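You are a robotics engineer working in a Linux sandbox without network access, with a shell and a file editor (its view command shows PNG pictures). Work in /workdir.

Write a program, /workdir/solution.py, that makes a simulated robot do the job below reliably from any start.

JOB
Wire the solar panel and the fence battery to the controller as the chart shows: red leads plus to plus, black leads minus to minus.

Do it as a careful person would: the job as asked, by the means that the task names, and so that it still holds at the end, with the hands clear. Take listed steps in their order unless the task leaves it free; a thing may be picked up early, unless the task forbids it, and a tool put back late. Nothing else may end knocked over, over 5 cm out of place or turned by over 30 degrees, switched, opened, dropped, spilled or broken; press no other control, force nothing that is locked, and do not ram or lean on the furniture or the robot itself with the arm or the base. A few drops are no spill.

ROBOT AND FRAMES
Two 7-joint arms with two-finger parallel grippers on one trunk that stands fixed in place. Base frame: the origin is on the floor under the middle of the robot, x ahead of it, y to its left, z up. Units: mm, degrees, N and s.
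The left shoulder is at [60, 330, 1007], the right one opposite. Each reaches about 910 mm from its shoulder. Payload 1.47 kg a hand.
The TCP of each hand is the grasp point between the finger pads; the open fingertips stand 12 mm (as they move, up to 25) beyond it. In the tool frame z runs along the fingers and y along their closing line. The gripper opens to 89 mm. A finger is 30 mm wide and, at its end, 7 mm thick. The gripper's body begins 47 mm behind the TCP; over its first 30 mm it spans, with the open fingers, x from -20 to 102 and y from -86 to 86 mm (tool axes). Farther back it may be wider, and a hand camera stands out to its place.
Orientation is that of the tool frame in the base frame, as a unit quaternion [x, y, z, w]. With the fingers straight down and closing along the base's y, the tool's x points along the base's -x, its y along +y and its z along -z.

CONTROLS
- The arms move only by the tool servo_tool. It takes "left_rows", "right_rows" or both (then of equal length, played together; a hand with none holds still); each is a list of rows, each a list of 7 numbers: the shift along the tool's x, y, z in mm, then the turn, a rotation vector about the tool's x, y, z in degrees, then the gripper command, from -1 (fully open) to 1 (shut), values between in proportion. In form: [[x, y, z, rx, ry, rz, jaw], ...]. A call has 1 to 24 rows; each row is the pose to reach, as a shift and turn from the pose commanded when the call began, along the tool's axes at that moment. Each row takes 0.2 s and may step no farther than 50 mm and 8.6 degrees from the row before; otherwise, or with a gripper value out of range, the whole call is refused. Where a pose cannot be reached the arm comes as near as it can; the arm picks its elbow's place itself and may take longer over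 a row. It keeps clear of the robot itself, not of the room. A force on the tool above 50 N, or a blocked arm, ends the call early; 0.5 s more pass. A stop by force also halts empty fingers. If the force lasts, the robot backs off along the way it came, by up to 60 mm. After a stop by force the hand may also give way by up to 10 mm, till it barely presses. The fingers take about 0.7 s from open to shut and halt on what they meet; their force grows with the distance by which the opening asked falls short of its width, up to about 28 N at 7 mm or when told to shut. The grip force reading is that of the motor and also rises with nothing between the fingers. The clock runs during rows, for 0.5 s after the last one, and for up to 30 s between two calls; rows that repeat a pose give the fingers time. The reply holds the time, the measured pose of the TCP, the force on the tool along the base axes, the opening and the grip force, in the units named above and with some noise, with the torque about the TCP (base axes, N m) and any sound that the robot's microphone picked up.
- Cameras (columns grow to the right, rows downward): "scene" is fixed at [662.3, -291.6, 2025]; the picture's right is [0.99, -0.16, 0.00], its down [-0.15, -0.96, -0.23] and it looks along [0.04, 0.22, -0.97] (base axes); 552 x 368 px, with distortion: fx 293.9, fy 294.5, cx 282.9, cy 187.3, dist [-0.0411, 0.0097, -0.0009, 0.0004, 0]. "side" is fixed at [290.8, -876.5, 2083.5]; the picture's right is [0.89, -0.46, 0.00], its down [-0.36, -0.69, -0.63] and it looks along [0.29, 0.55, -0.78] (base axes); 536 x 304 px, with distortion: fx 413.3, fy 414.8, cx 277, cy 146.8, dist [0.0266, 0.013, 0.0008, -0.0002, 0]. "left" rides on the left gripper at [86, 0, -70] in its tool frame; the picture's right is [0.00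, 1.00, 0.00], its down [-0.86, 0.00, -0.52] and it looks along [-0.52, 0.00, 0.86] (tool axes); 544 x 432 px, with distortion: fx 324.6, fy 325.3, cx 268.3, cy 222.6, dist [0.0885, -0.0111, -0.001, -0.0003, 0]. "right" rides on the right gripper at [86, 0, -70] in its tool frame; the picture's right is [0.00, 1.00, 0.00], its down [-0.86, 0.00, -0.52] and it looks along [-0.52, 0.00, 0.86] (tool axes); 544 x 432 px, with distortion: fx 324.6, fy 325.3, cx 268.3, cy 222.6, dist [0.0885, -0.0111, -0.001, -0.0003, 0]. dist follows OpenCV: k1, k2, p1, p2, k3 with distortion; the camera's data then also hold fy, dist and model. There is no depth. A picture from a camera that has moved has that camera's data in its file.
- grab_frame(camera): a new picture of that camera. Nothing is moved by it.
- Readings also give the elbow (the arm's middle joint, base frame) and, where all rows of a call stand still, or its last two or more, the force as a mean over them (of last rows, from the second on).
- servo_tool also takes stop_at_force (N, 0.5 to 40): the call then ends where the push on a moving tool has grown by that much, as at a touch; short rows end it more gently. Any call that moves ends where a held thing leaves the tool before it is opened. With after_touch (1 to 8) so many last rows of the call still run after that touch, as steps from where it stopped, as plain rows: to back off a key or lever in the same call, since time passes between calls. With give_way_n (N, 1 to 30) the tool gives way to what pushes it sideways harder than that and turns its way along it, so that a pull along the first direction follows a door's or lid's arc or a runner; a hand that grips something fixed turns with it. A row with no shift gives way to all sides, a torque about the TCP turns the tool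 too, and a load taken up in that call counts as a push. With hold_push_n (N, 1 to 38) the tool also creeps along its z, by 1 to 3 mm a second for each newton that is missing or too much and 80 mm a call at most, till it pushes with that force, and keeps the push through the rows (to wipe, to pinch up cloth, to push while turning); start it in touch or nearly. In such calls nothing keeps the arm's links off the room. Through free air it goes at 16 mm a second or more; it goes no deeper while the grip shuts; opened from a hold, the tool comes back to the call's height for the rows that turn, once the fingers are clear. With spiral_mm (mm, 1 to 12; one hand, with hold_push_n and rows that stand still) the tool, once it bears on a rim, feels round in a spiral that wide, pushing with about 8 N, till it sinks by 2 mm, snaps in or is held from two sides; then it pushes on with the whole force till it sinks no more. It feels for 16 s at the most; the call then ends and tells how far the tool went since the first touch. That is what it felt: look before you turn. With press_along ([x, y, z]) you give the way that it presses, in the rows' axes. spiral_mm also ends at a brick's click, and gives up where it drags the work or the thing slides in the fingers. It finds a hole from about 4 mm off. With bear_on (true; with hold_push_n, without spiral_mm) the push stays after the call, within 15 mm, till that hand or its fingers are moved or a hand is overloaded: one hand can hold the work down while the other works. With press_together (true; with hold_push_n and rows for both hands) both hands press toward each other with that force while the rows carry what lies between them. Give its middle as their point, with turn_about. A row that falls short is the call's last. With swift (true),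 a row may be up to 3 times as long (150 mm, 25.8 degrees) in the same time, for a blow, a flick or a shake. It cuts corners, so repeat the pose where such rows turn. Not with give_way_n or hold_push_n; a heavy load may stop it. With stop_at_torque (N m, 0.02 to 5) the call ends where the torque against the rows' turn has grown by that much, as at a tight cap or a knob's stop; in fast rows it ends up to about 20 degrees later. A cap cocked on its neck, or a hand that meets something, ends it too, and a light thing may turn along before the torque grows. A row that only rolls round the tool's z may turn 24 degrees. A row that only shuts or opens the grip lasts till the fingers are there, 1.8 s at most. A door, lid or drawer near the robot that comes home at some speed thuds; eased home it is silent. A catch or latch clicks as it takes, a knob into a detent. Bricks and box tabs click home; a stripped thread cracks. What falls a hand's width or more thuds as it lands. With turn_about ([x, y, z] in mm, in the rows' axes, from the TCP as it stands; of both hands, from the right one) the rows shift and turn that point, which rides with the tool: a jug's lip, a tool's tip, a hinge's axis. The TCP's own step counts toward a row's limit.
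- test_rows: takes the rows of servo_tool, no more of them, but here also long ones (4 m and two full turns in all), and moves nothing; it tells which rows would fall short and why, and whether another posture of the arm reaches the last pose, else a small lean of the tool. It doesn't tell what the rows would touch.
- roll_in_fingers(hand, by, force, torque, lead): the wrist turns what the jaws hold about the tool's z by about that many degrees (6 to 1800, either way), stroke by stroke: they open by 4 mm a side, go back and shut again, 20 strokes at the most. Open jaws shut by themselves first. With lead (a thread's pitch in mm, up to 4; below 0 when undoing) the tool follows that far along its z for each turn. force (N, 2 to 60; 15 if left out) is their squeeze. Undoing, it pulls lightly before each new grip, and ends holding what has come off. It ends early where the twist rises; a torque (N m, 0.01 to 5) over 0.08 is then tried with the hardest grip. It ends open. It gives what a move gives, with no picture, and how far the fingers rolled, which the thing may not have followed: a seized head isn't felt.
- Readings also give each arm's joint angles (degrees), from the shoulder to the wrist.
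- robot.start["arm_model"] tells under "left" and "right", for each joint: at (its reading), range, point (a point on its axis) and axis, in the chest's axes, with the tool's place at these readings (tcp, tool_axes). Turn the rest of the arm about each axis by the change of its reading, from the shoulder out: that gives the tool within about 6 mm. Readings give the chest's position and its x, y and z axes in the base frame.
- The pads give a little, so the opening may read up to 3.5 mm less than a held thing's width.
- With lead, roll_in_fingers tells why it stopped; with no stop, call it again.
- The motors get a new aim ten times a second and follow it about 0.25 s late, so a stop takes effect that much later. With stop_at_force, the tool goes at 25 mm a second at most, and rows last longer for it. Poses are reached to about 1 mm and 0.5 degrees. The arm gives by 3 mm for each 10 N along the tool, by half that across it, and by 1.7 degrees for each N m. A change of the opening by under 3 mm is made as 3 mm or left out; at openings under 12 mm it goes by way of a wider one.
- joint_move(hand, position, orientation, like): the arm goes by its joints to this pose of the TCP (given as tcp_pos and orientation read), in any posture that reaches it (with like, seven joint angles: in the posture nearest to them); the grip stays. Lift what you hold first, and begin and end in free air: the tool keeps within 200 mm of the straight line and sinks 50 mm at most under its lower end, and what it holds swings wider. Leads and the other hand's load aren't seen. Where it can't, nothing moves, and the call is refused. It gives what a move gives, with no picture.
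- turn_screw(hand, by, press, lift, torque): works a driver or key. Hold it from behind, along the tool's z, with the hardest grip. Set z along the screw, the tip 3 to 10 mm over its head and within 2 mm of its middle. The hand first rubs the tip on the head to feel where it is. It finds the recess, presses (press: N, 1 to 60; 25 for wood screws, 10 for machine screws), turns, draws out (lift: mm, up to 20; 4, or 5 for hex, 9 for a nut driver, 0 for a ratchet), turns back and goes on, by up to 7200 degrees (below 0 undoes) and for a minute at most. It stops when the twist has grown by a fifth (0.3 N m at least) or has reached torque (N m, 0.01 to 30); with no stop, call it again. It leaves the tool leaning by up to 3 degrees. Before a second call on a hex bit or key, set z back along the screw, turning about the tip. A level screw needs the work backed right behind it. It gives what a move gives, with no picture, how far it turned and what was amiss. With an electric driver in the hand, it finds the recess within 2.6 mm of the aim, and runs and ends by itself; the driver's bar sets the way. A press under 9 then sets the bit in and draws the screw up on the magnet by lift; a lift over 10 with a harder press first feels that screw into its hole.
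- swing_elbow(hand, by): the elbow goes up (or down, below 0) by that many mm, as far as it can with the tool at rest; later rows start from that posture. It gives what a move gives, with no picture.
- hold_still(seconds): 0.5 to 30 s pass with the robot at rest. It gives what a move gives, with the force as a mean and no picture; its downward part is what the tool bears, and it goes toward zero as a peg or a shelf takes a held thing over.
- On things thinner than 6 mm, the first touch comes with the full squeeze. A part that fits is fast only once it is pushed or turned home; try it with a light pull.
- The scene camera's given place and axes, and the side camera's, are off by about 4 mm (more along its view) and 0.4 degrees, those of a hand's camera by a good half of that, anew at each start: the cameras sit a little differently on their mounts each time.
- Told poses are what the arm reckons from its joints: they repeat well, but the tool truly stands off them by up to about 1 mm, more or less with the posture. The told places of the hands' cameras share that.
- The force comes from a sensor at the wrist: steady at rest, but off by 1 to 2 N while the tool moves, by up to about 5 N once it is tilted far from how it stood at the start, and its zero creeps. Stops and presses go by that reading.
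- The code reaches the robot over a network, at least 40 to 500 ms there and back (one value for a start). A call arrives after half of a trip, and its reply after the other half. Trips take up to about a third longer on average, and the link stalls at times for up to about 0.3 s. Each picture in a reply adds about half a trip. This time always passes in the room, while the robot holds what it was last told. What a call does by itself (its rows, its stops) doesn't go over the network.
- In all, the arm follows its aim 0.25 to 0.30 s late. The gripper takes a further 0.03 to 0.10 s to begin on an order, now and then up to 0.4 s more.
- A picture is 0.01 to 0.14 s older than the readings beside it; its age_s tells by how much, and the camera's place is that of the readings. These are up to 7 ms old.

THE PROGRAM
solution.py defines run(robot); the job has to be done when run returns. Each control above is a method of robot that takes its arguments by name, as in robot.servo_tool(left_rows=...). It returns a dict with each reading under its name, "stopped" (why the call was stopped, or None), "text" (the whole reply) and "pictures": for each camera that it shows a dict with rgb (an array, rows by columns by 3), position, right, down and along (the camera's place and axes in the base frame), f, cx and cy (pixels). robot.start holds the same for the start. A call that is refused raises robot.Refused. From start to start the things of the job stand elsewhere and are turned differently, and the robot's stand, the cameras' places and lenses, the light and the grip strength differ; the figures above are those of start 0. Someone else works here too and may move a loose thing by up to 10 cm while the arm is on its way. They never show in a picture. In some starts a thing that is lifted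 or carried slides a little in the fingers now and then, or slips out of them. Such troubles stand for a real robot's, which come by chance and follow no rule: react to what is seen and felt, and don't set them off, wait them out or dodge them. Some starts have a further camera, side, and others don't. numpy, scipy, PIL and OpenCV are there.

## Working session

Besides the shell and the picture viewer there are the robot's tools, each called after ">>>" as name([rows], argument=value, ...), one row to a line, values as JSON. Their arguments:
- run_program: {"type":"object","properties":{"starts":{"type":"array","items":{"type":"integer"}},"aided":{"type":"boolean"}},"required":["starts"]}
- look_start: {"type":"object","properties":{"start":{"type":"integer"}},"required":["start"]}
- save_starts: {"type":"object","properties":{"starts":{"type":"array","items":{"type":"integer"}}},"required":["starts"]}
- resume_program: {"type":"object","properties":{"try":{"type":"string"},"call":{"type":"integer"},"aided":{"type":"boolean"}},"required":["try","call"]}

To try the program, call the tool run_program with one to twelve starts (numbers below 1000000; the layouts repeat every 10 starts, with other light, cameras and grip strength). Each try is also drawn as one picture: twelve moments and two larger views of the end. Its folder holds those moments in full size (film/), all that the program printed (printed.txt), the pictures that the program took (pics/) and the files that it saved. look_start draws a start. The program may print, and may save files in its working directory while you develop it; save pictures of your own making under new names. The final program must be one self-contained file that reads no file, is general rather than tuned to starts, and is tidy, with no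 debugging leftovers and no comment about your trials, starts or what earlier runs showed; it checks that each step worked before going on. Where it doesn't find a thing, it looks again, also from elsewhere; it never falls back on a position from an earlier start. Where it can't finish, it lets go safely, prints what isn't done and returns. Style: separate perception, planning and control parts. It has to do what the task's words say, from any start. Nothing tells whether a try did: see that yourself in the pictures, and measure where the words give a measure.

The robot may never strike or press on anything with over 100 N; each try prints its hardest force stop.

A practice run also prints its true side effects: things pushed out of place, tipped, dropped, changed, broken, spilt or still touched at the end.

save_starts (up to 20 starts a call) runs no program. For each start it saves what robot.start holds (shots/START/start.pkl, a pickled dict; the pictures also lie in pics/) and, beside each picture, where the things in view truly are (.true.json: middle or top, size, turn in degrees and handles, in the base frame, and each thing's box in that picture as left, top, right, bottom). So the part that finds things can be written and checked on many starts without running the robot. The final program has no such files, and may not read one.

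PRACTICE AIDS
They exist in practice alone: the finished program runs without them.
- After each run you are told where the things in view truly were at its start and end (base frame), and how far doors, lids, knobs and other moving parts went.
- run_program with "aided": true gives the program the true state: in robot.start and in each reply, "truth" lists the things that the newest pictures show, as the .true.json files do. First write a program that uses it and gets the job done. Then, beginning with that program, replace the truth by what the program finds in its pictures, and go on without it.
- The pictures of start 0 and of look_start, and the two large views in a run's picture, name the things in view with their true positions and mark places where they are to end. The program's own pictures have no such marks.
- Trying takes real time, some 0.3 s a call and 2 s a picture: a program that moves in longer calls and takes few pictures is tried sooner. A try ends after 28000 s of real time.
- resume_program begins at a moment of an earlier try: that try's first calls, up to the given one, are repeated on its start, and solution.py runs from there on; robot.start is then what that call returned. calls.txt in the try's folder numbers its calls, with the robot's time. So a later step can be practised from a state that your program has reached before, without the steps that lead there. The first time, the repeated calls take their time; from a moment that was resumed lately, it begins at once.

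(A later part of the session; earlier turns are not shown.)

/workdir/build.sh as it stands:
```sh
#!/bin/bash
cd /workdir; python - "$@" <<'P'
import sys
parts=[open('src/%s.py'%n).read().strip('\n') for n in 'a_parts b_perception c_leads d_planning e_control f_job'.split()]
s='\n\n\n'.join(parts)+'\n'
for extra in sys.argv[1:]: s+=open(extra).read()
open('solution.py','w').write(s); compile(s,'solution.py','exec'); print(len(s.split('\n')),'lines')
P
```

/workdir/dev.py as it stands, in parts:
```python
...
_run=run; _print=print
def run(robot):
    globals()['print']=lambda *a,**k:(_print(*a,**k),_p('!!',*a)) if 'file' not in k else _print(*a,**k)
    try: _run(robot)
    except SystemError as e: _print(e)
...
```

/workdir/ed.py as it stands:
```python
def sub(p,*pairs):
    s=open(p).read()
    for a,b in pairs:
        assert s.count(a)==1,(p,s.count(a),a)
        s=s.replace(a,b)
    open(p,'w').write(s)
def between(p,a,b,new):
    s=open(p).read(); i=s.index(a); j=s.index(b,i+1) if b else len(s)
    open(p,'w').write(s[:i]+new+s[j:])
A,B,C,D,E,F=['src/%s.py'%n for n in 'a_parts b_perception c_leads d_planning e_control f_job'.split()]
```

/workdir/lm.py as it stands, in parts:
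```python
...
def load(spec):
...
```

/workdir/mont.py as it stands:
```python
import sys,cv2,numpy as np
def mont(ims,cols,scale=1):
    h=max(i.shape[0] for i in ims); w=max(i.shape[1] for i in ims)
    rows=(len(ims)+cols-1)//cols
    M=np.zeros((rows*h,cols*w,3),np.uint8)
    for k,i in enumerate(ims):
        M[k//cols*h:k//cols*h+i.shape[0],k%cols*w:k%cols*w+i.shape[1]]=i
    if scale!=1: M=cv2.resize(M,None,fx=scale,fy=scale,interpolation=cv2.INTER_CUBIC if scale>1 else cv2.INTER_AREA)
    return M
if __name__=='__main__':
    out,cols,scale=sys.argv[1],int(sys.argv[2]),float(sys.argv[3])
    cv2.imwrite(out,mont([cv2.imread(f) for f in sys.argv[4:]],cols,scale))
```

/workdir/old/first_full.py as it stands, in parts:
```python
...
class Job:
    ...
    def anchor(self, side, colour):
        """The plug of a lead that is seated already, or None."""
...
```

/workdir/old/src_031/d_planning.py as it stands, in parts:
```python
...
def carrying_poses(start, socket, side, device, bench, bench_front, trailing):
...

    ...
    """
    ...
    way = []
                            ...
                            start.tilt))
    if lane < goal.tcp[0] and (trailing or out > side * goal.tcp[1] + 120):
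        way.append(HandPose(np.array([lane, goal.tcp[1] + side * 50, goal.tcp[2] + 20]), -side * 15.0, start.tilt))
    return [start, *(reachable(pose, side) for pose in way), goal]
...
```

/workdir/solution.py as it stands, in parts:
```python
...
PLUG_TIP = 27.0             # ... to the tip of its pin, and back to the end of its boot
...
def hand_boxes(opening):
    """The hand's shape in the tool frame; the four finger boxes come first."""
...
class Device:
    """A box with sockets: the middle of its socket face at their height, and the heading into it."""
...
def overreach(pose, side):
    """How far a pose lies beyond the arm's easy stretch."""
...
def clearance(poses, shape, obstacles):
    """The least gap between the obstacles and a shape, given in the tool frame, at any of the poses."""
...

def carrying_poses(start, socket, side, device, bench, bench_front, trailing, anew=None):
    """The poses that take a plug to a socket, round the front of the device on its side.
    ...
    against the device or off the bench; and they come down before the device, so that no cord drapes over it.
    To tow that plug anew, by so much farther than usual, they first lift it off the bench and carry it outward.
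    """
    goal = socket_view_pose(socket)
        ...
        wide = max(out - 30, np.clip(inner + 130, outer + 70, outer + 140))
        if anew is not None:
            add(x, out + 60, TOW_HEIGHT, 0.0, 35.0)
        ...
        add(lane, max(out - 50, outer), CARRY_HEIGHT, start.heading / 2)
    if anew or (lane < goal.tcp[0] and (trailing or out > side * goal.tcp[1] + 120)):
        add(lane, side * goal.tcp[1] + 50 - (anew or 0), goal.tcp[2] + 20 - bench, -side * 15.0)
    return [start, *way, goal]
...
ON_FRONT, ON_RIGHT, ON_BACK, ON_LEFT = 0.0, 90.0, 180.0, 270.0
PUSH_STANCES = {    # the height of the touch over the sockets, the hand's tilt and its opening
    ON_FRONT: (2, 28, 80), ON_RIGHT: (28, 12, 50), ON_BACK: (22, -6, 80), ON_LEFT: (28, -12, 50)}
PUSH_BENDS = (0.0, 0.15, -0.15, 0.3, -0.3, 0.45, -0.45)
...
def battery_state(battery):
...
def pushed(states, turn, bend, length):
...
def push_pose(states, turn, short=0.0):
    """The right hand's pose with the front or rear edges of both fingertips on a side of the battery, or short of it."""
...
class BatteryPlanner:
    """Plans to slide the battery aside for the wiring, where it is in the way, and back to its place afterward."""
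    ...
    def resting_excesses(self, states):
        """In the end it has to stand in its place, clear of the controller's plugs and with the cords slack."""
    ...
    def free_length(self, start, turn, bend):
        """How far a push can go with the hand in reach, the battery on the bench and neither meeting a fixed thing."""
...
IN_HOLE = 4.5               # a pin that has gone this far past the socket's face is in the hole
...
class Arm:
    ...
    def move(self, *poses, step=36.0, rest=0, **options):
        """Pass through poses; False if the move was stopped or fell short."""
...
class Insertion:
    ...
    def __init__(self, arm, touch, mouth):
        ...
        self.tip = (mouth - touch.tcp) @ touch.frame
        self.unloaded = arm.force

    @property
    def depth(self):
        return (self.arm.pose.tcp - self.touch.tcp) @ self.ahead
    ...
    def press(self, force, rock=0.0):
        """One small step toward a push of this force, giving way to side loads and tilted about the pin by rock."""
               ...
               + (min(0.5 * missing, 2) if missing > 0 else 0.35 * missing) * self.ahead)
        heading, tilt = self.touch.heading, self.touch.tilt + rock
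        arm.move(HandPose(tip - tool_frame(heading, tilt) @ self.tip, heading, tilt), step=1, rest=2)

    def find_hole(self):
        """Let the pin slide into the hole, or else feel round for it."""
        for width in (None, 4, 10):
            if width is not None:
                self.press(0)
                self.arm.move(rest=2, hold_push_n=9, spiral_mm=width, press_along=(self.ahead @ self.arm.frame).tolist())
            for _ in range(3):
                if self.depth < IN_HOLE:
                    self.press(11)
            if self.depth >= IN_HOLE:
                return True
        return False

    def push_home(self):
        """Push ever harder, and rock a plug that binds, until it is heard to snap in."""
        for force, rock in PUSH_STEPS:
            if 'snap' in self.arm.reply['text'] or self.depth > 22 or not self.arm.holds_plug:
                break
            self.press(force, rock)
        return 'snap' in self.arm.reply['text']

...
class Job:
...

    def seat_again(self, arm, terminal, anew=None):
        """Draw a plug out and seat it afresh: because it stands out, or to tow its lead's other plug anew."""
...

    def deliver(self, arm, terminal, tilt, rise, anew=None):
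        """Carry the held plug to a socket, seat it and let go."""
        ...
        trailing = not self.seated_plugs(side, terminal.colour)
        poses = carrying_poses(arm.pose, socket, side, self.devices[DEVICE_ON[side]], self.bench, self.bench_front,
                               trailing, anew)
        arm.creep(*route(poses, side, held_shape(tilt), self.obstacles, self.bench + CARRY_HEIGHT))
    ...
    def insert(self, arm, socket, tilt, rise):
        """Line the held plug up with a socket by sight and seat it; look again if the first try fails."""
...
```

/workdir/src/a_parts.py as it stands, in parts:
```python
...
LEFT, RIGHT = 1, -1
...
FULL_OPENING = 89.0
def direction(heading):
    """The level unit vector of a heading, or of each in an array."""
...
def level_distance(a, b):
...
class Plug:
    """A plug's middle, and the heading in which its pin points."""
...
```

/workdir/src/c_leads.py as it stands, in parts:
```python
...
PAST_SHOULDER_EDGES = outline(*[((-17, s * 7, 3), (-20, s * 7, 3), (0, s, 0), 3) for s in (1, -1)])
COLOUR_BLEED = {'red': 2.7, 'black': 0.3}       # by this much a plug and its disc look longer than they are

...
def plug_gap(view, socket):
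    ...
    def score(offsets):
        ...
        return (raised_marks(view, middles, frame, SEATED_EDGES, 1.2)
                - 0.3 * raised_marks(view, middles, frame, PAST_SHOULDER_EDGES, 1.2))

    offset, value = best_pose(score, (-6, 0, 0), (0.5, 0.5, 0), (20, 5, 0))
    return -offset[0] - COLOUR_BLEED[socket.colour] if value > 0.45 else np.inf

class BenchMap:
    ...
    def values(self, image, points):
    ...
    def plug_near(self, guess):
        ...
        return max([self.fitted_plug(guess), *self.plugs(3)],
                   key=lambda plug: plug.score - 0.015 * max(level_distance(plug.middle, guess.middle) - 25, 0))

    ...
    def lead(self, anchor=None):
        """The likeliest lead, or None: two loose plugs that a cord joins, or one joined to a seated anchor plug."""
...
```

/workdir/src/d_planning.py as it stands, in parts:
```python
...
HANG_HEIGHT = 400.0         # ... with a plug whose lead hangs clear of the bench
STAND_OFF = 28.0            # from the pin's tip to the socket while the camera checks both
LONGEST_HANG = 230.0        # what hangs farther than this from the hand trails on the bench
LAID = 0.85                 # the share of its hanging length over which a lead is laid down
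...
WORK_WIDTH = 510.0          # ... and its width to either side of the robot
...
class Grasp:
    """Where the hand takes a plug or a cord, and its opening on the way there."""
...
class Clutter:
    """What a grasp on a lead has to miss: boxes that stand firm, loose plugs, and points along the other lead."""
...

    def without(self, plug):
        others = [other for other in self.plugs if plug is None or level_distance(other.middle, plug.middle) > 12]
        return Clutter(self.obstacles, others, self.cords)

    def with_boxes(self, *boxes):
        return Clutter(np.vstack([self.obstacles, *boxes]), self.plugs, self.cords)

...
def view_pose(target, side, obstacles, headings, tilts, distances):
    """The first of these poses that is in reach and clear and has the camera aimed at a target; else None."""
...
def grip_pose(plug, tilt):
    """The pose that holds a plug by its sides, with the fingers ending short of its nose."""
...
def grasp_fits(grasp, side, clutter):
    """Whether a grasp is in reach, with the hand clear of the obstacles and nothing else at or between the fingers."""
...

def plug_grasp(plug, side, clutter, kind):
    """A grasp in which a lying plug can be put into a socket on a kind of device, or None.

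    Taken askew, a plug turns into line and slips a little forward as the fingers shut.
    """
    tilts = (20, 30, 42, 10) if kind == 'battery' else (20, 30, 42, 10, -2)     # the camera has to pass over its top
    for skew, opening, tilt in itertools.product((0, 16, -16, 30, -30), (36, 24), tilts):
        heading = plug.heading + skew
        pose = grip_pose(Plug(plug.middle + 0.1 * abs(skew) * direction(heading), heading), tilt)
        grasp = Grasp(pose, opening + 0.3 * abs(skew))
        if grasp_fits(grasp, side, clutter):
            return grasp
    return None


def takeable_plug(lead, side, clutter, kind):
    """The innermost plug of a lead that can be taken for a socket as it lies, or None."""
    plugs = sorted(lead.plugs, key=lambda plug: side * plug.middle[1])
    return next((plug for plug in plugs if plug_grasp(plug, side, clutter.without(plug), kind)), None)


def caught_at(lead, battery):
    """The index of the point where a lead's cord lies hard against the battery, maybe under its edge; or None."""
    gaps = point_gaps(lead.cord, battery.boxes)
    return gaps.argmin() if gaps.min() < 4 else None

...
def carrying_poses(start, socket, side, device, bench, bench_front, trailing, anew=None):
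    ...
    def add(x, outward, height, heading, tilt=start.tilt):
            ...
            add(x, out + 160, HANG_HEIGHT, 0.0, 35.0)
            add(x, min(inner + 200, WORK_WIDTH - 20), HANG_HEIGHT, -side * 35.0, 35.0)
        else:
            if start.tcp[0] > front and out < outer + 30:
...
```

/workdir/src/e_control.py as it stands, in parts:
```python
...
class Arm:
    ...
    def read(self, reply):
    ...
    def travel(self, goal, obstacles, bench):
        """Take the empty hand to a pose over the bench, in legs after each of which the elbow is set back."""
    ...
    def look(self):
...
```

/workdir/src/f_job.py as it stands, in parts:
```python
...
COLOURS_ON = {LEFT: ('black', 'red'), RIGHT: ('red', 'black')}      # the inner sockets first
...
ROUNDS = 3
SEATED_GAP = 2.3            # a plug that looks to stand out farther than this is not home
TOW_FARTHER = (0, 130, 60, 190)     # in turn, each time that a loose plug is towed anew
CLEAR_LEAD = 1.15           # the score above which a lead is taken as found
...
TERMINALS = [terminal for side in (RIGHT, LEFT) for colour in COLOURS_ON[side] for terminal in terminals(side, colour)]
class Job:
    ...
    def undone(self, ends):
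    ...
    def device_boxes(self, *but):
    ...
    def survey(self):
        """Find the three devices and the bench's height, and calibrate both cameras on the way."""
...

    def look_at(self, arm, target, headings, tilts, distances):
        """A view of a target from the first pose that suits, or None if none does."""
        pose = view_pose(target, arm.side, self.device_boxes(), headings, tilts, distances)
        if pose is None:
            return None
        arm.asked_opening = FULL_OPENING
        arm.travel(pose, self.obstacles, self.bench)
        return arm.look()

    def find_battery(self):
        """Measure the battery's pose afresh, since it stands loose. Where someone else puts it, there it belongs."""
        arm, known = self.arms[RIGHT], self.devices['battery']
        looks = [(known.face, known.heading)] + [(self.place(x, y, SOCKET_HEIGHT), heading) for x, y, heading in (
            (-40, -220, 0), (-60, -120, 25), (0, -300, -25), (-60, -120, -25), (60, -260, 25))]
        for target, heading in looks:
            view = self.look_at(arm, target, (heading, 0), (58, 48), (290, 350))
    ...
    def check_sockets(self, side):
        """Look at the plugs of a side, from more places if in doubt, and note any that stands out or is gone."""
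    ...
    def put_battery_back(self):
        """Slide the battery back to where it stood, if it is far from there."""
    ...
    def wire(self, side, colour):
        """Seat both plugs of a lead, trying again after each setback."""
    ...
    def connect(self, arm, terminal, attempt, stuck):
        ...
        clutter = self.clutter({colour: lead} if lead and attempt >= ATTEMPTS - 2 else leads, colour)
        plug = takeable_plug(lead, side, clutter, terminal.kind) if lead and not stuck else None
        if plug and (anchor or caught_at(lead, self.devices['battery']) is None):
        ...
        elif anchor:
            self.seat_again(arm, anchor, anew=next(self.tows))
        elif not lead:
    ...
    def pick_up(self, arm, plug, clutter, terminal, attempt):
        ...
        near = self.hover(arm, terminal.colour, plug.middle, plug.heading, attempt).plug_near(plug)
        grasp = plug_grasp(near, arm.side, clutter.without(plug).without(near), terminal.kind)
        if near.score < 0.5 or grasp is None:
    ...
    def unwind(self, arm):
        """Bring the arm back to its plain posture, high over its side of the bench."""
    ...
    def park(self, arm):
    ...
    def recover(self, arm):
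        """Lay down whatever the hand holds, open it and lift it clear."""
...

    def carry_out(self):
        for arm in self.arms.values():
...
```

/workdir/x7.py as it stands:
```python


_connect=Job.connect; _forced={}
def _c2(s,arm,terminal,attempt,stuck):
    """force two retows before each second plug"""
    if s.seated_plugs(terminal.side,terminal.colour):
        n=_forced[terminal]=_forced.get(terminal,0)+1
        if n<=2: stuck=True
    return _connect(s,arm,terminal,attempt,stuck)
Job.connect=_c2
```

```bash
cd /workdir && python - <<'E'
exec(open('ed.py').read())
sub(C,("{'red': 2.7, 'black': 0.3}","{'red': 2.5, 'black': 0.8}"),
("PAST_SHOULDER_EDGES, 1.2))\n","PAST_SHOULDER_EDGES, 1.2) + 0.01 * offsets[:, 0])\n"),
("if value > 0.45 else np.inf","if value > 0.35 else np.inf"),
("guess.middle) - 25, 0))","guess.middle) - 12, 0))"))
sub(D,('''    def without(self, plug):
        others = [other for other in self.plugs if plug is None or level_distance(other.middle, plug.middle) > 12]
        return Clutter(self.obstacles, others, self.cords)
''','''    def without(self, plug):
        """The same, less the plug that is nearest to a given one, if one is given."""
        gaps = [np.inf if plug is None else level_distance(other.middle, plug.middle) for other in self.plugs]
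        others = [other for other, gap in zip(self.plugs, gaps) if plug is None or gap > max(min(gaps), 12)]
        return Clutter(self.obstacles, others, self.cords)
'''))
between(D,"def plug_grasp","def caught_at",'''def plug_grasp(plug, side, clutter, kind):
    """A grasp in which a lying plug can be put into a socket on a kind of device, or None.

    Taken askew, a plug turns into line and slips a little forward as the fingers shut.
    """
    firm = (20, 30, 10) if kind == 'battery' else (20, 30, 10, -2)      # the camera has to pass over the battery's top
    clutter = clutter.without(plug)
    for tilts in (firm, (WEAK_TILT,)):
        for skew, opening, tilt in itertools.product((0, 16, -16, 30, -30), (36, 24), tilts):
            heading = plug.heading + skew
            pose = grip_pose(Plug(plug.middle + 0.1 * abs(skew) * direction(heading), heading), tilt)
            grasp = Grasp(pose, opening + 0.3 * abs(skew))
            if grasp_fits(grasp, side, clutter):
                return grasp
    return None


def takeable_plug(lead, side, clutter, kind):
    """The plug of a lead that is best taken for a socket as it lies: firmly, and else the inner one; or None."""
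    grasps = [(plug, plug_grasp(plug, side, clutter, kind)) for plug in lead.plugs]
    ranked = [((grasp.pose.tilt == WEAK_TILT, side * plug.middle[1]), plug) for plug, grasp in grasps if grasp]
    return min(ranked, key=lambda pair: pair[0])[1] if ranked else None


''')
sub(D,("LONGEST_HANG = 230.0 ","WEAK_TILT = 42.0            # tilted so far, the pads hold a lying plug by their corners only\nLONGEST_HANG = 230.0 "),
("            add(x, min(inner + 200, WORK_WIDTH - 20), HANG_HEIGHT, -side * 35.0, 35.0)\n",
 "            add(x + 120, min(inner + 200, WORK_WIDTH - 40), HANG_HEIGHT, 0.0, 35.0)\n"))
sub(F,("clutter.without(plug).without(near), terminal.kind","clutter, terminal.kind"),
("anew=next(self.tows))","anew=next(self.tows) if anchor.kind == 'controller' else 0)"),
("each time that a loose plug is towed anew","each time that a plug is towed anew from the controller"))
between(F,"    def look_at(self","    def find_battery",'''    def look_at(self, arm, target, headings, tilts, distances):
        """A view of a target from the first pose that suits, or None if none does."""
        pose = view_pose(target, arm.side, self.device_boxes(), headings, tilts, distances)
        if pose is None:
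            return None
        arm.asked_opening = FULL_OPENING
        for _ in range(2):
            try:
                arm.travel(pose, self.obstacles, self.bench)
                return arm.look()
            except Setback:
                self.unwind(arm)
        return None

''')
between(F,"    def carry_out(self)","def run(robot)",'''    def wire_side(self, side):
        """Wire the device on one side to the controller, check the result and withdraw the arm."""
        arm = self.arms[side]
        try:
            for colour in COLOURS_ON[side]:
                self.wire(side, colour)
            if side == RIGHT:
                self.put_battery_back()
            self.unwind(arm)
            self.check_sockets(side)
            self.park(arm)
        except Setback as setback:
            print(f'Setback with the {arm.name} arm: {setback}')
            self.recover(arm)

    def carry_out(self):
        for arm in self.arms.values():
            self.park(arm)
        self.survey()
        for side in (RIGHT, LEFT) * ROUNDS:
            if any(end.side == side for end in self.undone(TERMINALS)):
                self.wire_side(side)


''')
E
sed -i 's/if n<=2/if n<=1/' x7.py; ./build.sh dev.py x7.py
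```

```text
1841 lines
```

>>> run_program(starts=[132,134,130,135], aided=true)

```text
start 132: the program ran to its end; ended at 1720 s after 686 calls; force stops 0; side effects: none; picture: runs/035_start132/film.png
truly, at the start (base frame, mm): red lead middle [598.0, 600.0, 743.0]; red plug middle [708.0, 582.0, 747.0], turned -113.0 degrees; red plug middle [687.0, 532.0, 747.0], turned -113.0 degrees; black lead middle [576.0, 284.0, 743.0]; black plug middle [648.0, 369.0, 747.0], turned -54.0 degrees; black plug middle [679.0, 325.0, 747.0], turned -54.0 degrees; red lead middle [788.0, -142.0, 743.0]; red plug middle [890.0, -188.0, 747.0], turned -128.0 degrees; red plug middle [855.0, -229.0, 747.0], turned -128.0 degrees; black lead middle [694.0, -511.0, 743.0]; black plug middle [764.0, -425.0, 747.0], turned -53.0 degrees; black plug middle [797.0, -468.0, 747.0], turned -53.0 degrees; fence battery middle [624.0, -88.0, 793.0], turned -70.0 degrees
truly, at the end (base frame, mm): red lead middle [583.0, 189.0, 760.0]; red plug middle [685.0, 265.0, 778.0], turned -89.0 degrees; red plug middle [687.0, 114.0, 778.0], turned -90.0 degrees; black lead middle [585.0, 145.0, 759.0]; black plug middle [687.0, 220.0, 778.0], turned -89.0 degrees; black plug middle [687.0, 70.0, 778.0], turned -90.0 degrees; red lead middle [556.0, -56.0, 762.0]; red plug middle [563.0, -137.0, 778.0], turned -56.0 degrees; red plug middle [687.0, 10.0, 778.0], turned -89.0 degrees; black lead middle [556.0, -94.0, 770.0]; black plug middle [589.0, -174.0, 778.0], turned -56.0 degrees; black plug middle [687.0, -34.0, 778.0], turned -91.0 degrees; fence battery middle [626.0, -121.0, 793.0], turned -55.0 degrees
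Setback at the controller's battery plus socket: the plug does not go home
Done: all eight plugs are seated.
TRUTH r[685, 265, 778]/1~91 r[687, 114, 778]/0 b[687, 220, 778]/1 b[687, 70, 778]/0 r[563, -137, 778]/34 r[687, 10, 778]/1 b[589, -174, 778]/34 b[687, -34, 778]/-1 BAT[626, -121, 793]/35
time 1720.2 calls 686

start 134: the program ran to its end; ended at 1236 s after 535 calls; force stops 0; side effects: none; picture: runs/035_start134/film.png
truly, at the start (base frame, mm): red lead middle [716.0, 513.0, 743.0]; red plug middle [821.0, 549.0, 747.0], turned -85.0 degrees; red plug middle [825.0, 495.0, 747.0], turned -85.0 degrees; black lead middle [545.0, 313.0, 743.0]; black plug middle [643.0, 365.0, 747.0], turned -76.0 degrees; black plug middle [656.0, 312.0, 747.0], turned -76.0 degrees; red lead middle [605.0, -337.0, 743.0]; red plug middle [708.0, -294.0, 747.0], turned -81.0 degrees; red plug middle [716.0, -347.0, 747.0], turned -81.0 degrees; black lead middle [567.0, -494.0, 743.0]; black plug middle [648.0, -418.0, 747.0], turned -61.0 degrees; black plug middle [674.0, -466.0, 747.0], turned -61.0 degrees; fence battery middle [618.0, -66.0, 793.0], turned -54.0 degrees
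truly, at the end (base frame, mm): red lead middle [584.0, 191.0, 761.0]; red plug middle [687.0, 266.0, 778.0], turned -90.0 degrees; red plug middle [686.0, 114.0, 778.0], turned -90.0 degrees; black lead middle [585.0, 146.0, 759.0]; black plug middle [687.0, 221.0, 778.0], turned -90.0 degrees; black plug middle [686.0, 69.0, 778.0], turned -90.0 degrees; red lead middle [549.0, -59.0, 772.0]; red plug middle [556.0, -132.0, 778.0], turned 153.0 degrees; red plug middle [687.0, 10.0, 778.0], turned -89.0 degrees; black lead middle [558.0, -83.0, 767.0]; black plug middle [591.0, -160.0, 778.0], turned -39.0 degrees; black plug middle [687.0, -34.0, 778.0], turned -91.0 degrees
Done: all eight plugs are seated.
TRUTH r[687, 266, 778]/0 r[686, 114, 778]/0 b[687, 221, 778]/0~91 b[686, 69, 778]/0 r[556, -132, 778]/-117 r[687, 10, 778]/1 b[591, -160, 778]/51 b[687, -34, 778]/-1 BAT[611, -98, 793]/52
time 1235.9 calls 535

start 130: the program ran to its end; ended at 1123 s after 518 calls; force stops 0; side effects: none; picture: runs/035_start130/film.png
truly, at the start (base frame, mm): red lead middle [551.0, 420.0, 743.0]; red plug middle [646.0, 479.0, 747.0], turned -73.0 degrees; red plug middle [662.0, 427.0, 747.0], turned -73.0 degrees; black lead middle [586.0, 305.0, 743.0]; black plug middle [670.0, 377.0, 747.0], turned -63.0 degrees; black plug middle [695.0, 329.0, 747.0], turned -63.0 degrees; red lead middle [568.0, -335.0, 743.0]; red plug middle [676.0, -307.0, 747.0], turned -89.0 degrees; red plug middle [677.0, -361.0, 747.0], turned -89.0 degrees; black lead middle [718.0, -381.0, 743.0]; black plug middle [784.0, -286.0, 747.0], turned -69.0 degrees; black plug middle [803.0, -336.0, 747.0], turned -69.0 degrees
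truly, at the end (base frame, mm): red lead middle [584.0, 190.0, 760.0]; red plug middle [687.0, 265.0, 778.0], turned -90.0 degrees; red plug middle [686.0, 114.0, 778.0], turned -90.0 degrees; black lead middle [658.0, 159.0, 760.0]; black plug middle [687.0, 69.0, 778.0], turned -90.0 degrees; black plug middle [686.0, 221.0, 778.0], turned -90.0 degrees; red lead middle [557.0, -81.0, 781.0]; red plug middle [592.0, -158.0, 778.0], turned 142.0 degrees; red plug middle [686.0, 10.0, 778.0], turned -89.0 degrees; black lead middle [580.0, -128.0, 780.0]; black plug middle [686.0, -35.0, 778.0], turned -89.0 degrees; black plug middle [620.0, -193.0, 778.0], turned -53.0 degrees; fence battery middle [654.0, -138.0, 793.0], turned -51.0 degrees
Done: all eight plugs are seated.
TRUTH r[687, 265, 778]/0 r[686, 114, 778]/0 b[687, 69, 778]/0 b[686, 221, 778]/0~89 r[592, -158, 778]/-128 r[686, 10, 778]/1 b[686, -35, 778]/1 b[620, -193, 778]/37 BAT[654, -138, 793]/39
time 1122.7 calls 518

start 135: the program ran to its end; ended at 1260 s after 567 calls; force stops 0; side effects: none; picture: runs/035_start135/film.png
truly, at the start (base frame, mm): red lead middle [758.0, 412.0, 743.0]; red plug middle [842.0, 485.0, 747.0], turned -63.0 degrees; red plug middle [867.0, 437.0, 747.0], turned -63.0 degrees; black lead middle [578.0, 452.0, 743.0]; black plug middle [689.0, 451.0, 747.0], turned -104.0 degrees; black plug middle [675.0, 399.0, 747.0], turned -104.0 degrees; red lead middle [559.0, -270.0, 743.0]; red plug middle [669.0, -285.0, 747.0], turned -111.0 degrees; red plug middle [649.0, -335.0, 747.0], turned -111.0 degrees; black lead middle [662.0, -422.0, 743.0]; black plug middle [772.0, -434.0, 747.0], turned -110.0 degrees; black plug middle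 [753.0, -485.0, 747.0], turned -110.0 degrees; fence battery middle [647.0, -150.0, 793.0], turned -116.0 degrees
truly, at the end (base frame, mm): red lead middle [584.0, 191.0, 761.0]; red plug middle [687.0, 266.0, 778.0], turned -90.0 degrees; red plug middle [686.0, 115.0, 778.0], turned -90.0 degrees; black lead middle [585.0, 145.0, 759.0]; black plug middle [687.0, 220.0, 778.0], turned -90.0 degrees; black plug middle [687.0, 70.0, 778.0], turned -90.0 degrees; red lead middle [590.0, -29.0, 761.0]; red plug middle [687.0, 10.0, 778.0], turned -90.0 degrees; black lead middle [578.0, -65.0, 761.0]; black plug middle [631.0, -154.0, 778.0], turned -130.0 degrees; black plug middle [686.0, -34.0, 778.0], turned -90.0 degrees; fence battery middle [692.0, -176.0, 793.0], turned -131.0 degrees
Done: all eight plugs are seated.
TRUTH r[687, 266, 778]/0 r[686, 115, 778]/0~91 b[687, 220, 778]/0 b[687, 70, 778]/0 r[660, -119, 778]/-41~91 r[687, 10, 778]/0 b[631, -154, 778]/-40~91 b[686, -34, 778]/0 BAT[692, -176, 793]/-41
time 1260.2 calls 567
```

```bash
cd /workdir && python tr.py 035 | cut -c1-130; grep -E "tracked_battery|pushes_" runs/035_start135/trace.txt | sed 's/|.*BAT/| BAT/' | cut -c1-120 | uniq -f2 ; python tr.py 035:132 0 100 175 | grep -E "> take|take =|carrying|insert|held_pl" | cut -c1-200; grep plug_gap runs/035_start132/trace.txt | tail -4
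```

```text
== 035_start130 1123s spirals [] pics 62
    17 28s pushes_aside = [Push(270 -0.30 20), Push(270 0.00 80)] 
    41 68s pushes_aside = [Push(270 0.00 90)] 
    101 192s > seat_again the controller's battery plus socket
    209 427s > seat_again the battery's minus socket
    279 591s pushes_back = [Push(90 0.30 80)] 
    352 731s > seat_again the controller's panel minus socket
    452 972s > seat_again the controller's panel plus socket
== 035_start132 1720s spirals ['82', '87', '101', '106', '163', '639'] pics 76
    17 28s pushes_aside = [Push(270 0.00 120)] 
    22 37s > relay red L(P([ 853.4 -229.4 747.4] -37 s1.21) P([ 888. -188.8 747.4] -38 s1.20) s2.09)
    37 91s pushes_aside = [Push(270 0.00 120)] 
    90 237s find_hole = False 
    91 239s plug_in = False 
    109 297s find_hole = False 
    110 299s plug_in = False 
    112 302s !! Setback at the controller's battery plus socket: the plug does not go home
    188 463s > seat_again the controller's battery plus socket
    221 565s > seat_again the controller's battery plus socket
    254 671s > seat_again the controller's battery plus socket
    284 770s > seat_again the controller's battery plus socket
    395 1033s > seat_again the battery's minus socket
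    462 1196s pushes_back = [Push(90 0.15 100)] 
    530 1331s > seat_again the controller's panel minus socket
    621 1552s > seat_again the controller's panel plus socket
== 035_start134 1236s spirals [] pics 64
    19 31s pushes_aside = [Push(270 -0.15 170)] 
    25 41s > relay red L(P([ 717. -347.5 750. ] 10 s1.14) P([ 708.4 -294.9 750. ] 8 s1.13) s2.06)
    47 104s pushes_aside = [Push(270 -0.15 170)] 
    53 114s > relay red L(P([ 715.2 -407.3 750. ] -12 s1.11) P([ 714. -428.7 750. ] 2 s1.09) s2.03)
    70 171s pushes_aside = [Push(270 -0.15 170)] 
    88 210s . [ 669.8 -131.4 830.5] f [0. 0.3 0.1] w 50.0 stopped in row 2 (right hand): the held thing left the tool;
    133 306s > seat_again the controller's battery plus socket
    247 558s > seat_again the battery's minus socket
    313 719s pushes_back = [Push(90 0.30 150)] 
    381 857s > seat_again the controller's panel minus socket
    473 1089s > seat_again the controller's panel plus socket
== 035_start135 1260s spirals ['506'] pics 57
    20 32s pushes_aside = [Push(0 -0.45 40)] 
    31 58s . [ 623.4 -114.4 788. ] f [-1. 1.3 0. ] w 81.6 stopped in row 1 (right hand): the held thing left the tool;
    36 63s pushes_aside = [Push(0 0.00 20)] 
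    50 94s . [ 638.1 -133.7 788. ] f [-0.2 0.2 -0.2] w 80.7 stopped in row 1 (right hand): the held thing left the tool;
    107 209s > seat_again the controller's battery plus socket
    237 496s > seat_again the battery's minus socket
    377 800s > seat_again the controller's panel minus socket
    488 1072s > seat_again the controller's panel plus socket
  20    32s    tracked_battery = battery([ 605.4 -130.   779.2] -25.8) | BAT[647, -150, 793]/-26
  20    32s    pushes_aside = [Push(0 -0.45 40)] 
  36    63s    tracked_battery = battery([ 637.6 -130.4  779.2] -41.2) | BAT[990, -86, 873]/-14
  36    63s    pushes_aside = [Push(0 0.00 20)] 
  56   101s    tracked_battery = battery([ 656.4 -145.1  779.2] -40.5) | BAT[990, -86, 873]/-14
  56   101s    pushes_aside = [] 
 103   204s    tracked_battery = battery([ 656.5 -145.3  779.2] -40.6) | BAT[990, -86, 873]/-14
 103   204s    pushes_aside = [] 
 142   317s    tracked_battery = battery([ 656.5 -145.   779.2] -40.4) | BAT[990, -86, 873]/-14
 142   317s    pushes_aside = [] 
 188   392s    tracked_battery = battery([ 656.5 -144.9  779.2] -40.1) | BAT[990, -86, 873]/-14
 188   392s    pushes_aside = [] 
 233   491s    tracked_battery = battery([ 656.4 -145.4  779.2] -40.1) | BAT[990, -86, 873]/-14
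 233   491s    pushes_aside = [] 
 275   602s    tracked_battery = battery([ 656.4 -145.7  779.2] -40.0) | BAT[990, -86, 873]/-14
 275   602s    pushes_aside = [] 
 318   678s    tracked_battery = battery([ 656.5 -145.3  779.2] -40.1) | BAT[990, -86, 873]/-14
 318   678s    pushes_back = [] 
 22 37s > take G(H([ 788. -188. 771.] -30 20) 26) 740.5
 28 52s take = 0.3 
 65 138s > take G(H([ 607. -418. 771.] -34 20) 36) 740.5
 71 150s take = -0.8 
 72 152s carrying_poses = [H([ 599. -413. 780.] -35 20), H([ 586. -383. 1005.] 35 20), H([ 586. -203. 1005.] 35 20), H([560. -39. 834.] 15 20), H([625. 11. 814.] 0 42)] 
 74 182s > insert S([701.1 11.8 778.4] 0.5) 20 -0.8
 75 182s pic 15 insert H([627. 12. 814.] 0 42) q [ -16 61 67 105 -112 62 100]
 75 182s held_plug_offset = [-1.5 0. 0. ] 
 94 243s pic 16 insert H([625. 11. 814.] 1 42) q [ -12 54 60 105 -108 54 102]
 94 243s held_plug_offset = [-2. 0. 0.] 
 682  1714s    plug_gap = -0.8 
 682  1714s    plug_gap = -0.5 
 684  1716s    plug_gap = -0.3 
 684  1716s    plug_gap = 1.5 
```

```bash
cd /workdir && python - <<'E'
from lm import *
L=load('035:132')
for i in (14,15,16):
    e=L[i-1]; print(e['tag'],np.round(e['tcp'],1),[ (t['centre'],t['yaw'],t['tilt']) for t in e['truth'] if t['name']=='red plug'][2:])
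E
python tr.py 035:132 69 92 120 | grep -v elbow | cut -c1-110;  python tr.py 035:132 130 330 300 | grep -E "find_leads =|> connect|> take|take =" | sed 's/, black.*b\[679, 325, 747\]\/36/ |/' | cut -c1-130; python lm.py 035:132 14,15,16 3 1.0
```

```text
hover [ 583.9 -403.4  886.7] [([707.0, -327.0, 747.0], -100.0, 90), ([619.0, -426.0, 749.0], -123.0, 80)]
insert [627.1  11.9 814.4] [([589.0, -177.0, 750.0], 44.0, 90), ([648.0, 12.0, 801.0], -90.0, 101)]
insert [624.8  10.7 813.6] [([579.0, -170.0, 747.0], -133.0, 90), ([646.0, 11.0, 800.0], -89.0, 100)]
 69 149s . [ 607.2 -417.7 768.8] f [-0.3 -1. -0.6] w 35.6 stopped in row 13 (right hand): the force on the too
 70 150s . [ 607.2 -417.7 769.6] f [-0.1 -1.1 -1. ] w 35.6 
 71 150s . [ 607.3 -417.7 769.8] f [ 0.2 -0.9 -0.3] w 14.0 
 71 150s take = -0.8 
 72 152s carrying_poses = [H([ 599. -413. 780.] -35 20), H([ 586. -383. 1005.] 35 20), H([ 586. -203. 1005.] 3
 74 182s > insert S([701.1 11.8 778.4] 0.5) 20 -0.8
 75 182s pic 15 insert H([627. 12. 814.] 0 42) q [ -16 61 67 105 -112 62 100]
 75 182s held_plug_offset = [-1.5 0. 0. ] 
 75 182s find_socket = S([700.7 10.4 778.4] 0.5) 
 77 187s . [658.7 10. 800. ] f [-1. -0.2 -1.3] w 14.0 stopped in row 7 (right hand): the force on the tool cha
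 78 188s . [658.5 10.1 799.6] f [-3.6 -0.6 -0.8] w 14.0 
 79 190s . [658.6 10.3 799.5] f [-9.4 -2.5 -0.2] w 14.0 
 80 191s . [658.8 10.5 799.4] f [-11.4 -3.2 0.6] w 14.0 
 81 193s . [658.3 8.7 800.2] f [-3.3 0.2 -1.5] w 14.0 
 82 210s . [663.7 9.9 804.6] f [ -9.4 -3.5 -10. ] w 14.0 spiral_mm
 83 212s . [663.1 10.2 803.6] f [-11.4 -3.6 -7.3] w 14.0 
 84 213s . [662.9 10.1 803.3] f [-12.3 -4.1 -6.5] w 14.0 
 85 214s . [663. 10.1 803.4] f [-10.9 -2.3 -5.6] w 14.0 
 86 216s . [662.8 9.9 803.1] f [-3.3 1.2 -6.6] w 14.0 
 87 233s . [663. 11. 803.4] f [-10.8 -0.6 -4.7] w 14.0 spiral_mm
 88 235s . [663.2 10.1 803.8] f [-11.2 -1. -3.1] w 14.0 
 89 236s . [663.2 10.1 803.7] f [-12.4 -0.9 -2. ] w 14.0 
 90 237s . [663. 10.4 803.4] f [-11.6 -1.2 -2.3] w 14.0 
 90 237s find_hole = False 
 91 239s . [663.1 9.8 803.7] f [-1.9 4.3 -4.7] w 14.0 
 91 239s plug_in = False 
 131 327s > connect the controller's battery plus socket 1 False
 141 340s find_leads = {black:L(P([ 796.4 -469. 747.4] 36 s0.88) P([ 763.2 -426. 747.4] 38 s0.81) s1.54), red:L(P([580.2 -63.8 747
 145 345s > take G(H([592. 7. 771.] 2 20) 36) 740.5
 151 358s take = -0.5 
 185 460s > connect the battery's plus socket 2 True
 188 463s find_leads = {red:L(P([670.6 34. 747.4] -11 s0.91) s1.80) | r[673, 37, 747]/-11 r[687, 10, 778]/0~89 b[764, -425, 747]/3
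 218 562s > connect the battery's plus socket 3 False
 221 565s find_leads = {red:L(P([ 595.4 -178.6 747.4] -52 s1.17) s1.95) | r[595, -178, 747]/129 r[686, 11, 778]/0 b[764, -425, 747
 251 668s > connect the battery's plus socket 4 False
 254 671s find_leads = {red:L(P([ 581.4 -159.8 747.4] -62 s1.04) s1.78) | r[581, -159, 749]/119 r[686, 10, 778]/0 b[764, -425, 747
 281 767s > connect the battery's plus socket 5 False
 284 770s find_leads = {red:L(P([ 599.8 -188.2 747.4] -57 s0.97) s1.77) | r[600, -187, 750]/122 r[687, 11, 778]/0 b[764, -425, 747
 316 880s > connect the battery's plus socket 6 False
 319 883s find_leads = {red:L(P([595.6 -84.4 747.4] -89 s1.12) s1.99) | r[595, -84, 747]/-88 r[687, 11, 778]/0 b[764, -425, 747]/3
 325 894s > take G(H([595. -65. 771.] -88 30) 36) 740.5
```

View /workdir/view/a.png

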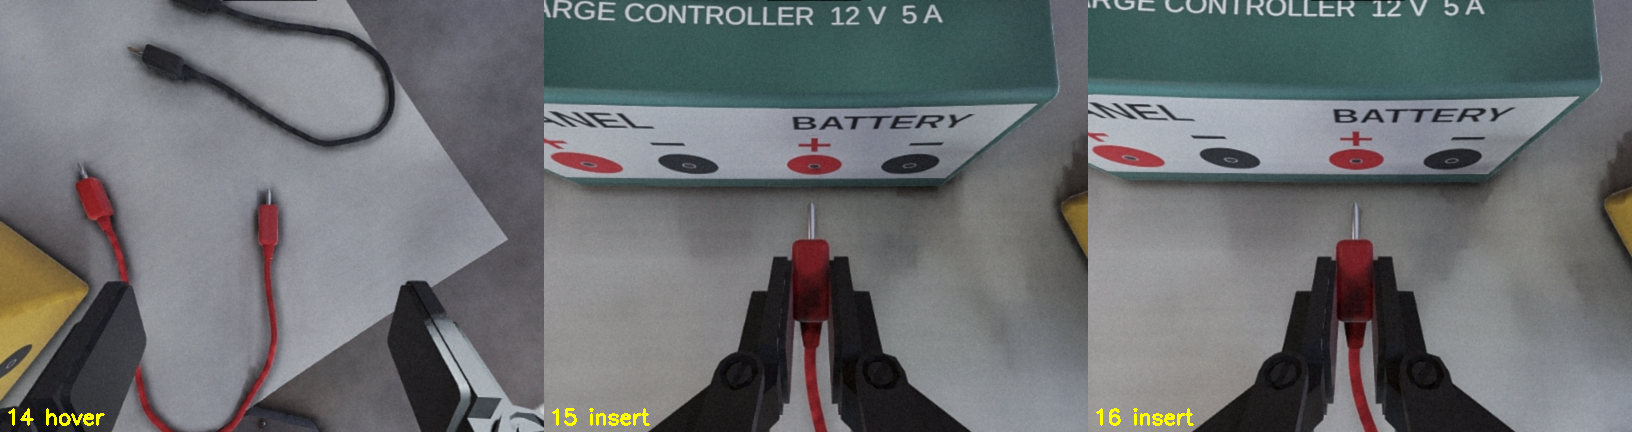

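```bash
cd /workdir && cat > t14.py <<'E'
import glob,re,sys
for r in sorted(sum([glob.glob('runs/%s_*'%a) for a in sys.argv[1:]],[]),key=lambda r:r[-1]):
    T=open(r+'/trace.txt').read().split('\n'); out=[]; bat=''
    for key,col in (("connect the battery's plus",'red'),("connect the controller's battery minus",'black')):
        k=next((k for k,l in enumerate(T) if key in l),None)
        if k is None: continue
        b=[l for l in T[:k] if 'tracked_battery = battery' in l][-1]; bat=' '.join(re.findall(r'-?\d+(?=\.)',b.split('battery(')[1].split(')')[0])[i] for i in(0,1,3))
        l=next(l for l in T[k:] if 'find_leads =' in l); m=re.search(col+r':L\(P\(\[\s*(\S+)\s+(\S+).*?\] (\S+)',l)
        g=next(l for l in T[k:] if re.search('> take|> relay|> seat_again|!!',l))
        gm=re.search(r'\] (\S+) (\S+)\) (\d+)',g)
        out.append('%s (%.0f %.0f %s) %s'%(col[0],float(m[1]),float(m[2]),m[3],'tilt '+gm[2] if 'take' in g else g.split()[3]) if m else col+' none')
    print(r[5:].replace('_start',':').ljust(8),bat.ljust(13),'  '.join(x.ljust(28) for x in out))
E
python t14.py 029 030 031 034 035
```

```text
029:0    648 -216 22   r (566 -162 -80) tilt 30      b (638 -364 -82) relay      
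030:100  648 -212 23   r (570 -163 -76) tilt 30      b (641 -361 -80) tilt -2    
031:110  646 -208 22   r (561 -155 -80) tilt 30      b (637 -355 -78) relay      
035:130  641 -221 17   r (572 -159 -76) seat_again   b (653 -352 -63) seat_again 
029:1    703 -178 -11  r (630 -182 -58) tilt 20      b (638 -362 -46) tilt 20    
030:101  703 -177 -10  r (632 -160 -54) tilt 20      b (634 -356 -50) tilt 20    
029:2    621 -213 20   r (575 -85 -100) tilt 20      b (608 -458 -40) tilt 20    
030:102  621 -214 20   r (570 -114 -105) tilt 20     b (608 -462 -44) tilt 20    
031:112  623 -215 20   r (545 -205 -74) relay        b (620 -456 -40) tilt 20    
031:122  626 -222 21   r (575 -85 -102) tilt 20      b (614 -470 -42) tilt 20    
034:112  602 -204 2    r (573 -207 -74) seat_again   b (583 -411 -36) seat_again 
035:132  625 -223 20   r (671 34 -11) seat_again     b (616 -464 -41) seat_again 
030:103                
031:113  663 -164 -32  r (570 -167 -76) tilt 20      b (549 -299 -66) tilt 20    
031:123  665 -166 -32  r (599 -201 -56) tilt 30      b (551 -303 -67) tilt 20    
031:103  662 -163 -32  r (574 -165 -76) tilt 20      b (544 -296 -65) tilt 20    
034:123  664 -165 -32  r (584 -208 -70) seat_again   b (564 -309 -62) seat_again 
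030:104  637 -227 10   r (561 -128 -82) tilt 20      b (617 -453 -44) tilt 20    
031:114  638 -225 9    r (607 -207 -60) relay        b (616 -449 -42) tilt 20    
031:124  635 -223 10   r (561 -130 -80) tilt 20      b (617 -447 -41) tilt 20    
034:114  639 -231 9    r (606 -212 -60) seat_again   b (632 -445 -36) seat_again 
035:134  637 -231 10   r (572 -158 -76) seat_again   b (630 -438 -32) seat_again 
029:5    644 -137 -41  r (552 -155 -85) tilt 20      b (532 -231 -60) tilt 20    
030:105  650 -145 -43  r (567 -149 -80) tilt 30      b (534 -235 -68) tilt 30    
035:135  656 -145 -40  r (568 -166 -80) seat_again   b (532 -247 -68) seat_again 
029:6    726 -177 -0   r (622 -154 -56) tilt 20      b (661 -384 -52) tilt 20    
030:106  727 -177 -1   r (631 -162 -54) tilt 20      b (662 -393 -54) tilt 20    
029:7    728 -166 -0   r (644 -198 -50) tilt 20      b (680 -337 -108) tilt 10   
030:107  727 -166 0    r (636 -194 -50) tilt 20      b (676 -332 -110) tilt 10   
030:108  656 -151 -26  r (576 -172 -76) tilt 20      b (540 -300 -63) tilt 20    
029:9    724 -162 -0   r (626 -197 -56) tilt 20      b (660 -357 -45) tilt 20    
030:109  724 -161 -0   r (624 -190 -55) tilt 20      b (670 -362 -46) tilt 20    
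```

```bash
cd /workdir && python - <<'E'
exec(open('ed.py').read())
sub(D,("bench, bench_front, trailing, anew=None):","bench, bench_front, trailing, anew, farther):"),
("""    To tow that plug anew, by so much farther than usual, they first lift it off the bench and carry it outward.
""","""    Where the device leaves little room, they run on by so much farther, to draw that plug past it. To tow it anew,
    they first lift it off the bench and carry it outward.
"""),("        if anew is not None:","        if anew:"),
("    if anew or (lane < goal.tcp[0] and (trailing or out > side * goal.tcp[1] + 120)):\n        add(lane, side * goal.tcp[1] + 50 - (anew or 0),",
 "    if lane < goal.tcp[0] and (trailing or out > side * goal.tcp[1] + 120):\n        add(lane, side * goal.tcp[1] + 50 - farther,"))
sub(F,("TOW_FARTHER = (0, 130, 60, 190)     # in turn, each time that a plug is towed anew from the controller","TOW_FARTHER = (190, 240, 0, 140)    # in turn, each time that a plug is towed toward the controller"),
("anew=next(self.tows) if anchor.kind == 'controller' else 0)","anew=True)"),
("def seat_again(self, arm, terminal, anew=None)","def seat_again(self, arm, terminal, anew=False)"),
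("tilt, rise, anew=None):","tilt, rise, anew=False):"),
("        poses = carrying_poses(","        farther = next(self.tows) if trailing and terminal.kind == 'controller' else 0\n        poses = carrying_poses("),
("trailing, anew)","trailing, anew, farther)"))
sub(E,("        self.unloaded = arm.force\n\n","        self.unloaded = arm.force\n        self.pitch = 0.0        # by which the plug is held nose down\n\n"),
("self.touch.tilt + rock","self.touch.tilt + self.pitch + rock"))
between(E,"    def find_hole","    def push_home",'''    def find_hole(self):
        """Let the pin slide into the hole, or else feel round for it and learn from its height how the plug is held."""
        inside = IN_HOLE
        for width in (None, 4, 10):
            if width is not None:
                inside = min(inside, self.depth + 3)
                self.press(0)
                along = self.ahead @ self.arm.frame
                self.arm.move(rest=2, hold_push_n=9, spiral_mm=width, press_along=along.tolist())
            for _ in range(3):
                if self.depth < inside:
                    self.press(11)
            if self.depth >= inside:
                if width is not None:
                    raised = self.arm.pose.tcp[2] - self.touch.tcp[2]
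                    self.pitch = float(np.clip(np.degrees(raised / PLUG_TIP), -10, 10))
                return True
        return False

''')
E
./build.sh; cat > /tmp/t.py <<'E'
import sys; sys.path.insert(0,'/workdir')
from solution import *
c=Device('controller',np.array([700,40,779.]),0.); p=Device('panel',np.array([700,243,779.]),0.)
home=battery_state(Device('battery',np.array([605.4,-130,779]),-25.8))
P=BatteryPlanner(home,c,np.vstack([c.boxes,p.boxes]),535.)
s=battery_state(Device('battery',np.array([656.5,-145.3,779]),-40.1)); print(home,s,np.ravel(P.resting_excesses(s[None])))
for t in (ON_RIGHT,ON_BACK,ON_LEFT):
    print(t,[P.free_length(s,t,b) for b in PUSH_BENDS],overreach(push_pose(s,t,12),RIGHT),clearance([push_pose(s,t,12)],hand_boxes(PUSH_STANCES[t][2]),P.fixed))
for L in (10,20,30): print(L,np.ravel(P.resting_excesses(pushed(s,ON_BACK,0.,np.array([L*1.])))).round(1))
E
python /tmp/t.py; python tr.py 035:135 22 56 140 | grep -v elbow| cut -c1-140 | grep -v pic
```

```text
1767 lines
[ 649.5156198  -151.32632387  779.          -25.8       ] [ 693.98114865 -176.86205786  779.          -40.1       ] [   5.27628073  -12.7         -36.54843423 -202.4809002 ]
90.0 [np.float64(0.0), np.float64(0.0), np.float64(0.0), np.float64(0.0), np.float64(0.0), np.float64(0.0), np.float64(0.0)] 0.0 105.84538502582126
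180.0 [np.float64(0.0), np.float64(0.0), np.float64(0.0), np.float64(0.0), np.float64(0.0), np.float64(0.0), np.float64(0.0)] 17.255459552115326 82.23615876388848
270.0 [np.float64(0.0), np.float64(0.0), np.float64(0.0), np.float64(0.0), np.float64(0.0), np.float64(0.0), np.float64(0.0)] 86.73557317353038 -14.783831440741395
10 [  -4.5  -12.7  -30.1 -204.4]
20 [ -14.2  -12.7  -23.7 -205.4]
30 [ -23.6  -12.7  -17.2 -205.4]
 25 41s find_leads = {red:L(P([ 668.5 -285.3 748.2] -22 s1.16) P([ 648.9 -334.9 748.2] -22 s1.14) s2.07), black:L(P([ 753.3 -483.5 748.2] -1
 30 56s . [ 623.1 -113.4 788.1] f [-11.9 11.5 -1.5] w 81.2 
 30 56s SHORT at H([ 623. -113. 788.] -41 27) q [-24. 67. 74. 100. -95. 82. 117.] goal [H([ 587. -121. 788.] -26 28), H([ 598. -121. 788.] -
 31 58s . [ 623.4 -114.4 788. ] f [-1. 1.3 0. ] w 81.6 stopped in row 1 (right hand): the held thing left the tool;
 32 59s . [ 616. -106.1 788.6] f [ 0.1 -0.1 -0.4] w 80.3 
 36 63s tracked_battery = battery([ 637.6 -130.4 779.2] -41.2) | r[842, 485, 747]/27 r[867, 437, 747]/27 b[689, 451, 747]/-14 b[675, 399, 74
 36 63s pushes_aside = [Push(0 0.00 20)] 
 41 75s find_leads = {red:L(P([ 667.7 -286.3 748.2] -22 s1.18) P([ 648.3 -335.7 748.2] -22 s1.16) s2.10), black:L(P([ 752.7 -484.5 748.2] -1
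 47 90s . [ 624.7 -116.7 789.4] f [-21.6 10.6 2.5] w 78.8 
 47 90s SHORT at H([ 625. -117. 789.] -41 27) q [-25. 68. 75. 100. -96. 84. 116.] goal [H([ 622. -117. 788.] -41 28), H([ 629. -123. 788.] -
 48 92s . [ 641.2 -129.7 789.5] f [-13.4 12.1 2.8] w 77.7 
 49 93s . [ 640.3 -130.8 789.2] f [-6. 12.5 1.9] w 77.7 
 50 94s . [ 638.1 -133.7 788. ] f [-0.2 0.2 -0.2] w 80.7 stopped in row 1 (right hand): the held thing left the tool;
 51 95s . [ 629.6 -125.9 787.5] f [ 0.2 0.1 -0.6] w 80.7 
 53 98s . [ 628.6 -126.2 890.8] f [ 0.3 0.3 -0.4] w 88.9 
 56 101s tracked_battery = battery([ 656.4 -145.1 779.2] -40.5) | r[842, 485, 747]/27 r[867, 437, 747]/27 b[689, 451, 747]/-14 b[675, 399, 7
 56 101s pushes_aside = [] 
 56 101s > connect the controller's battery plus socket 0 False
```

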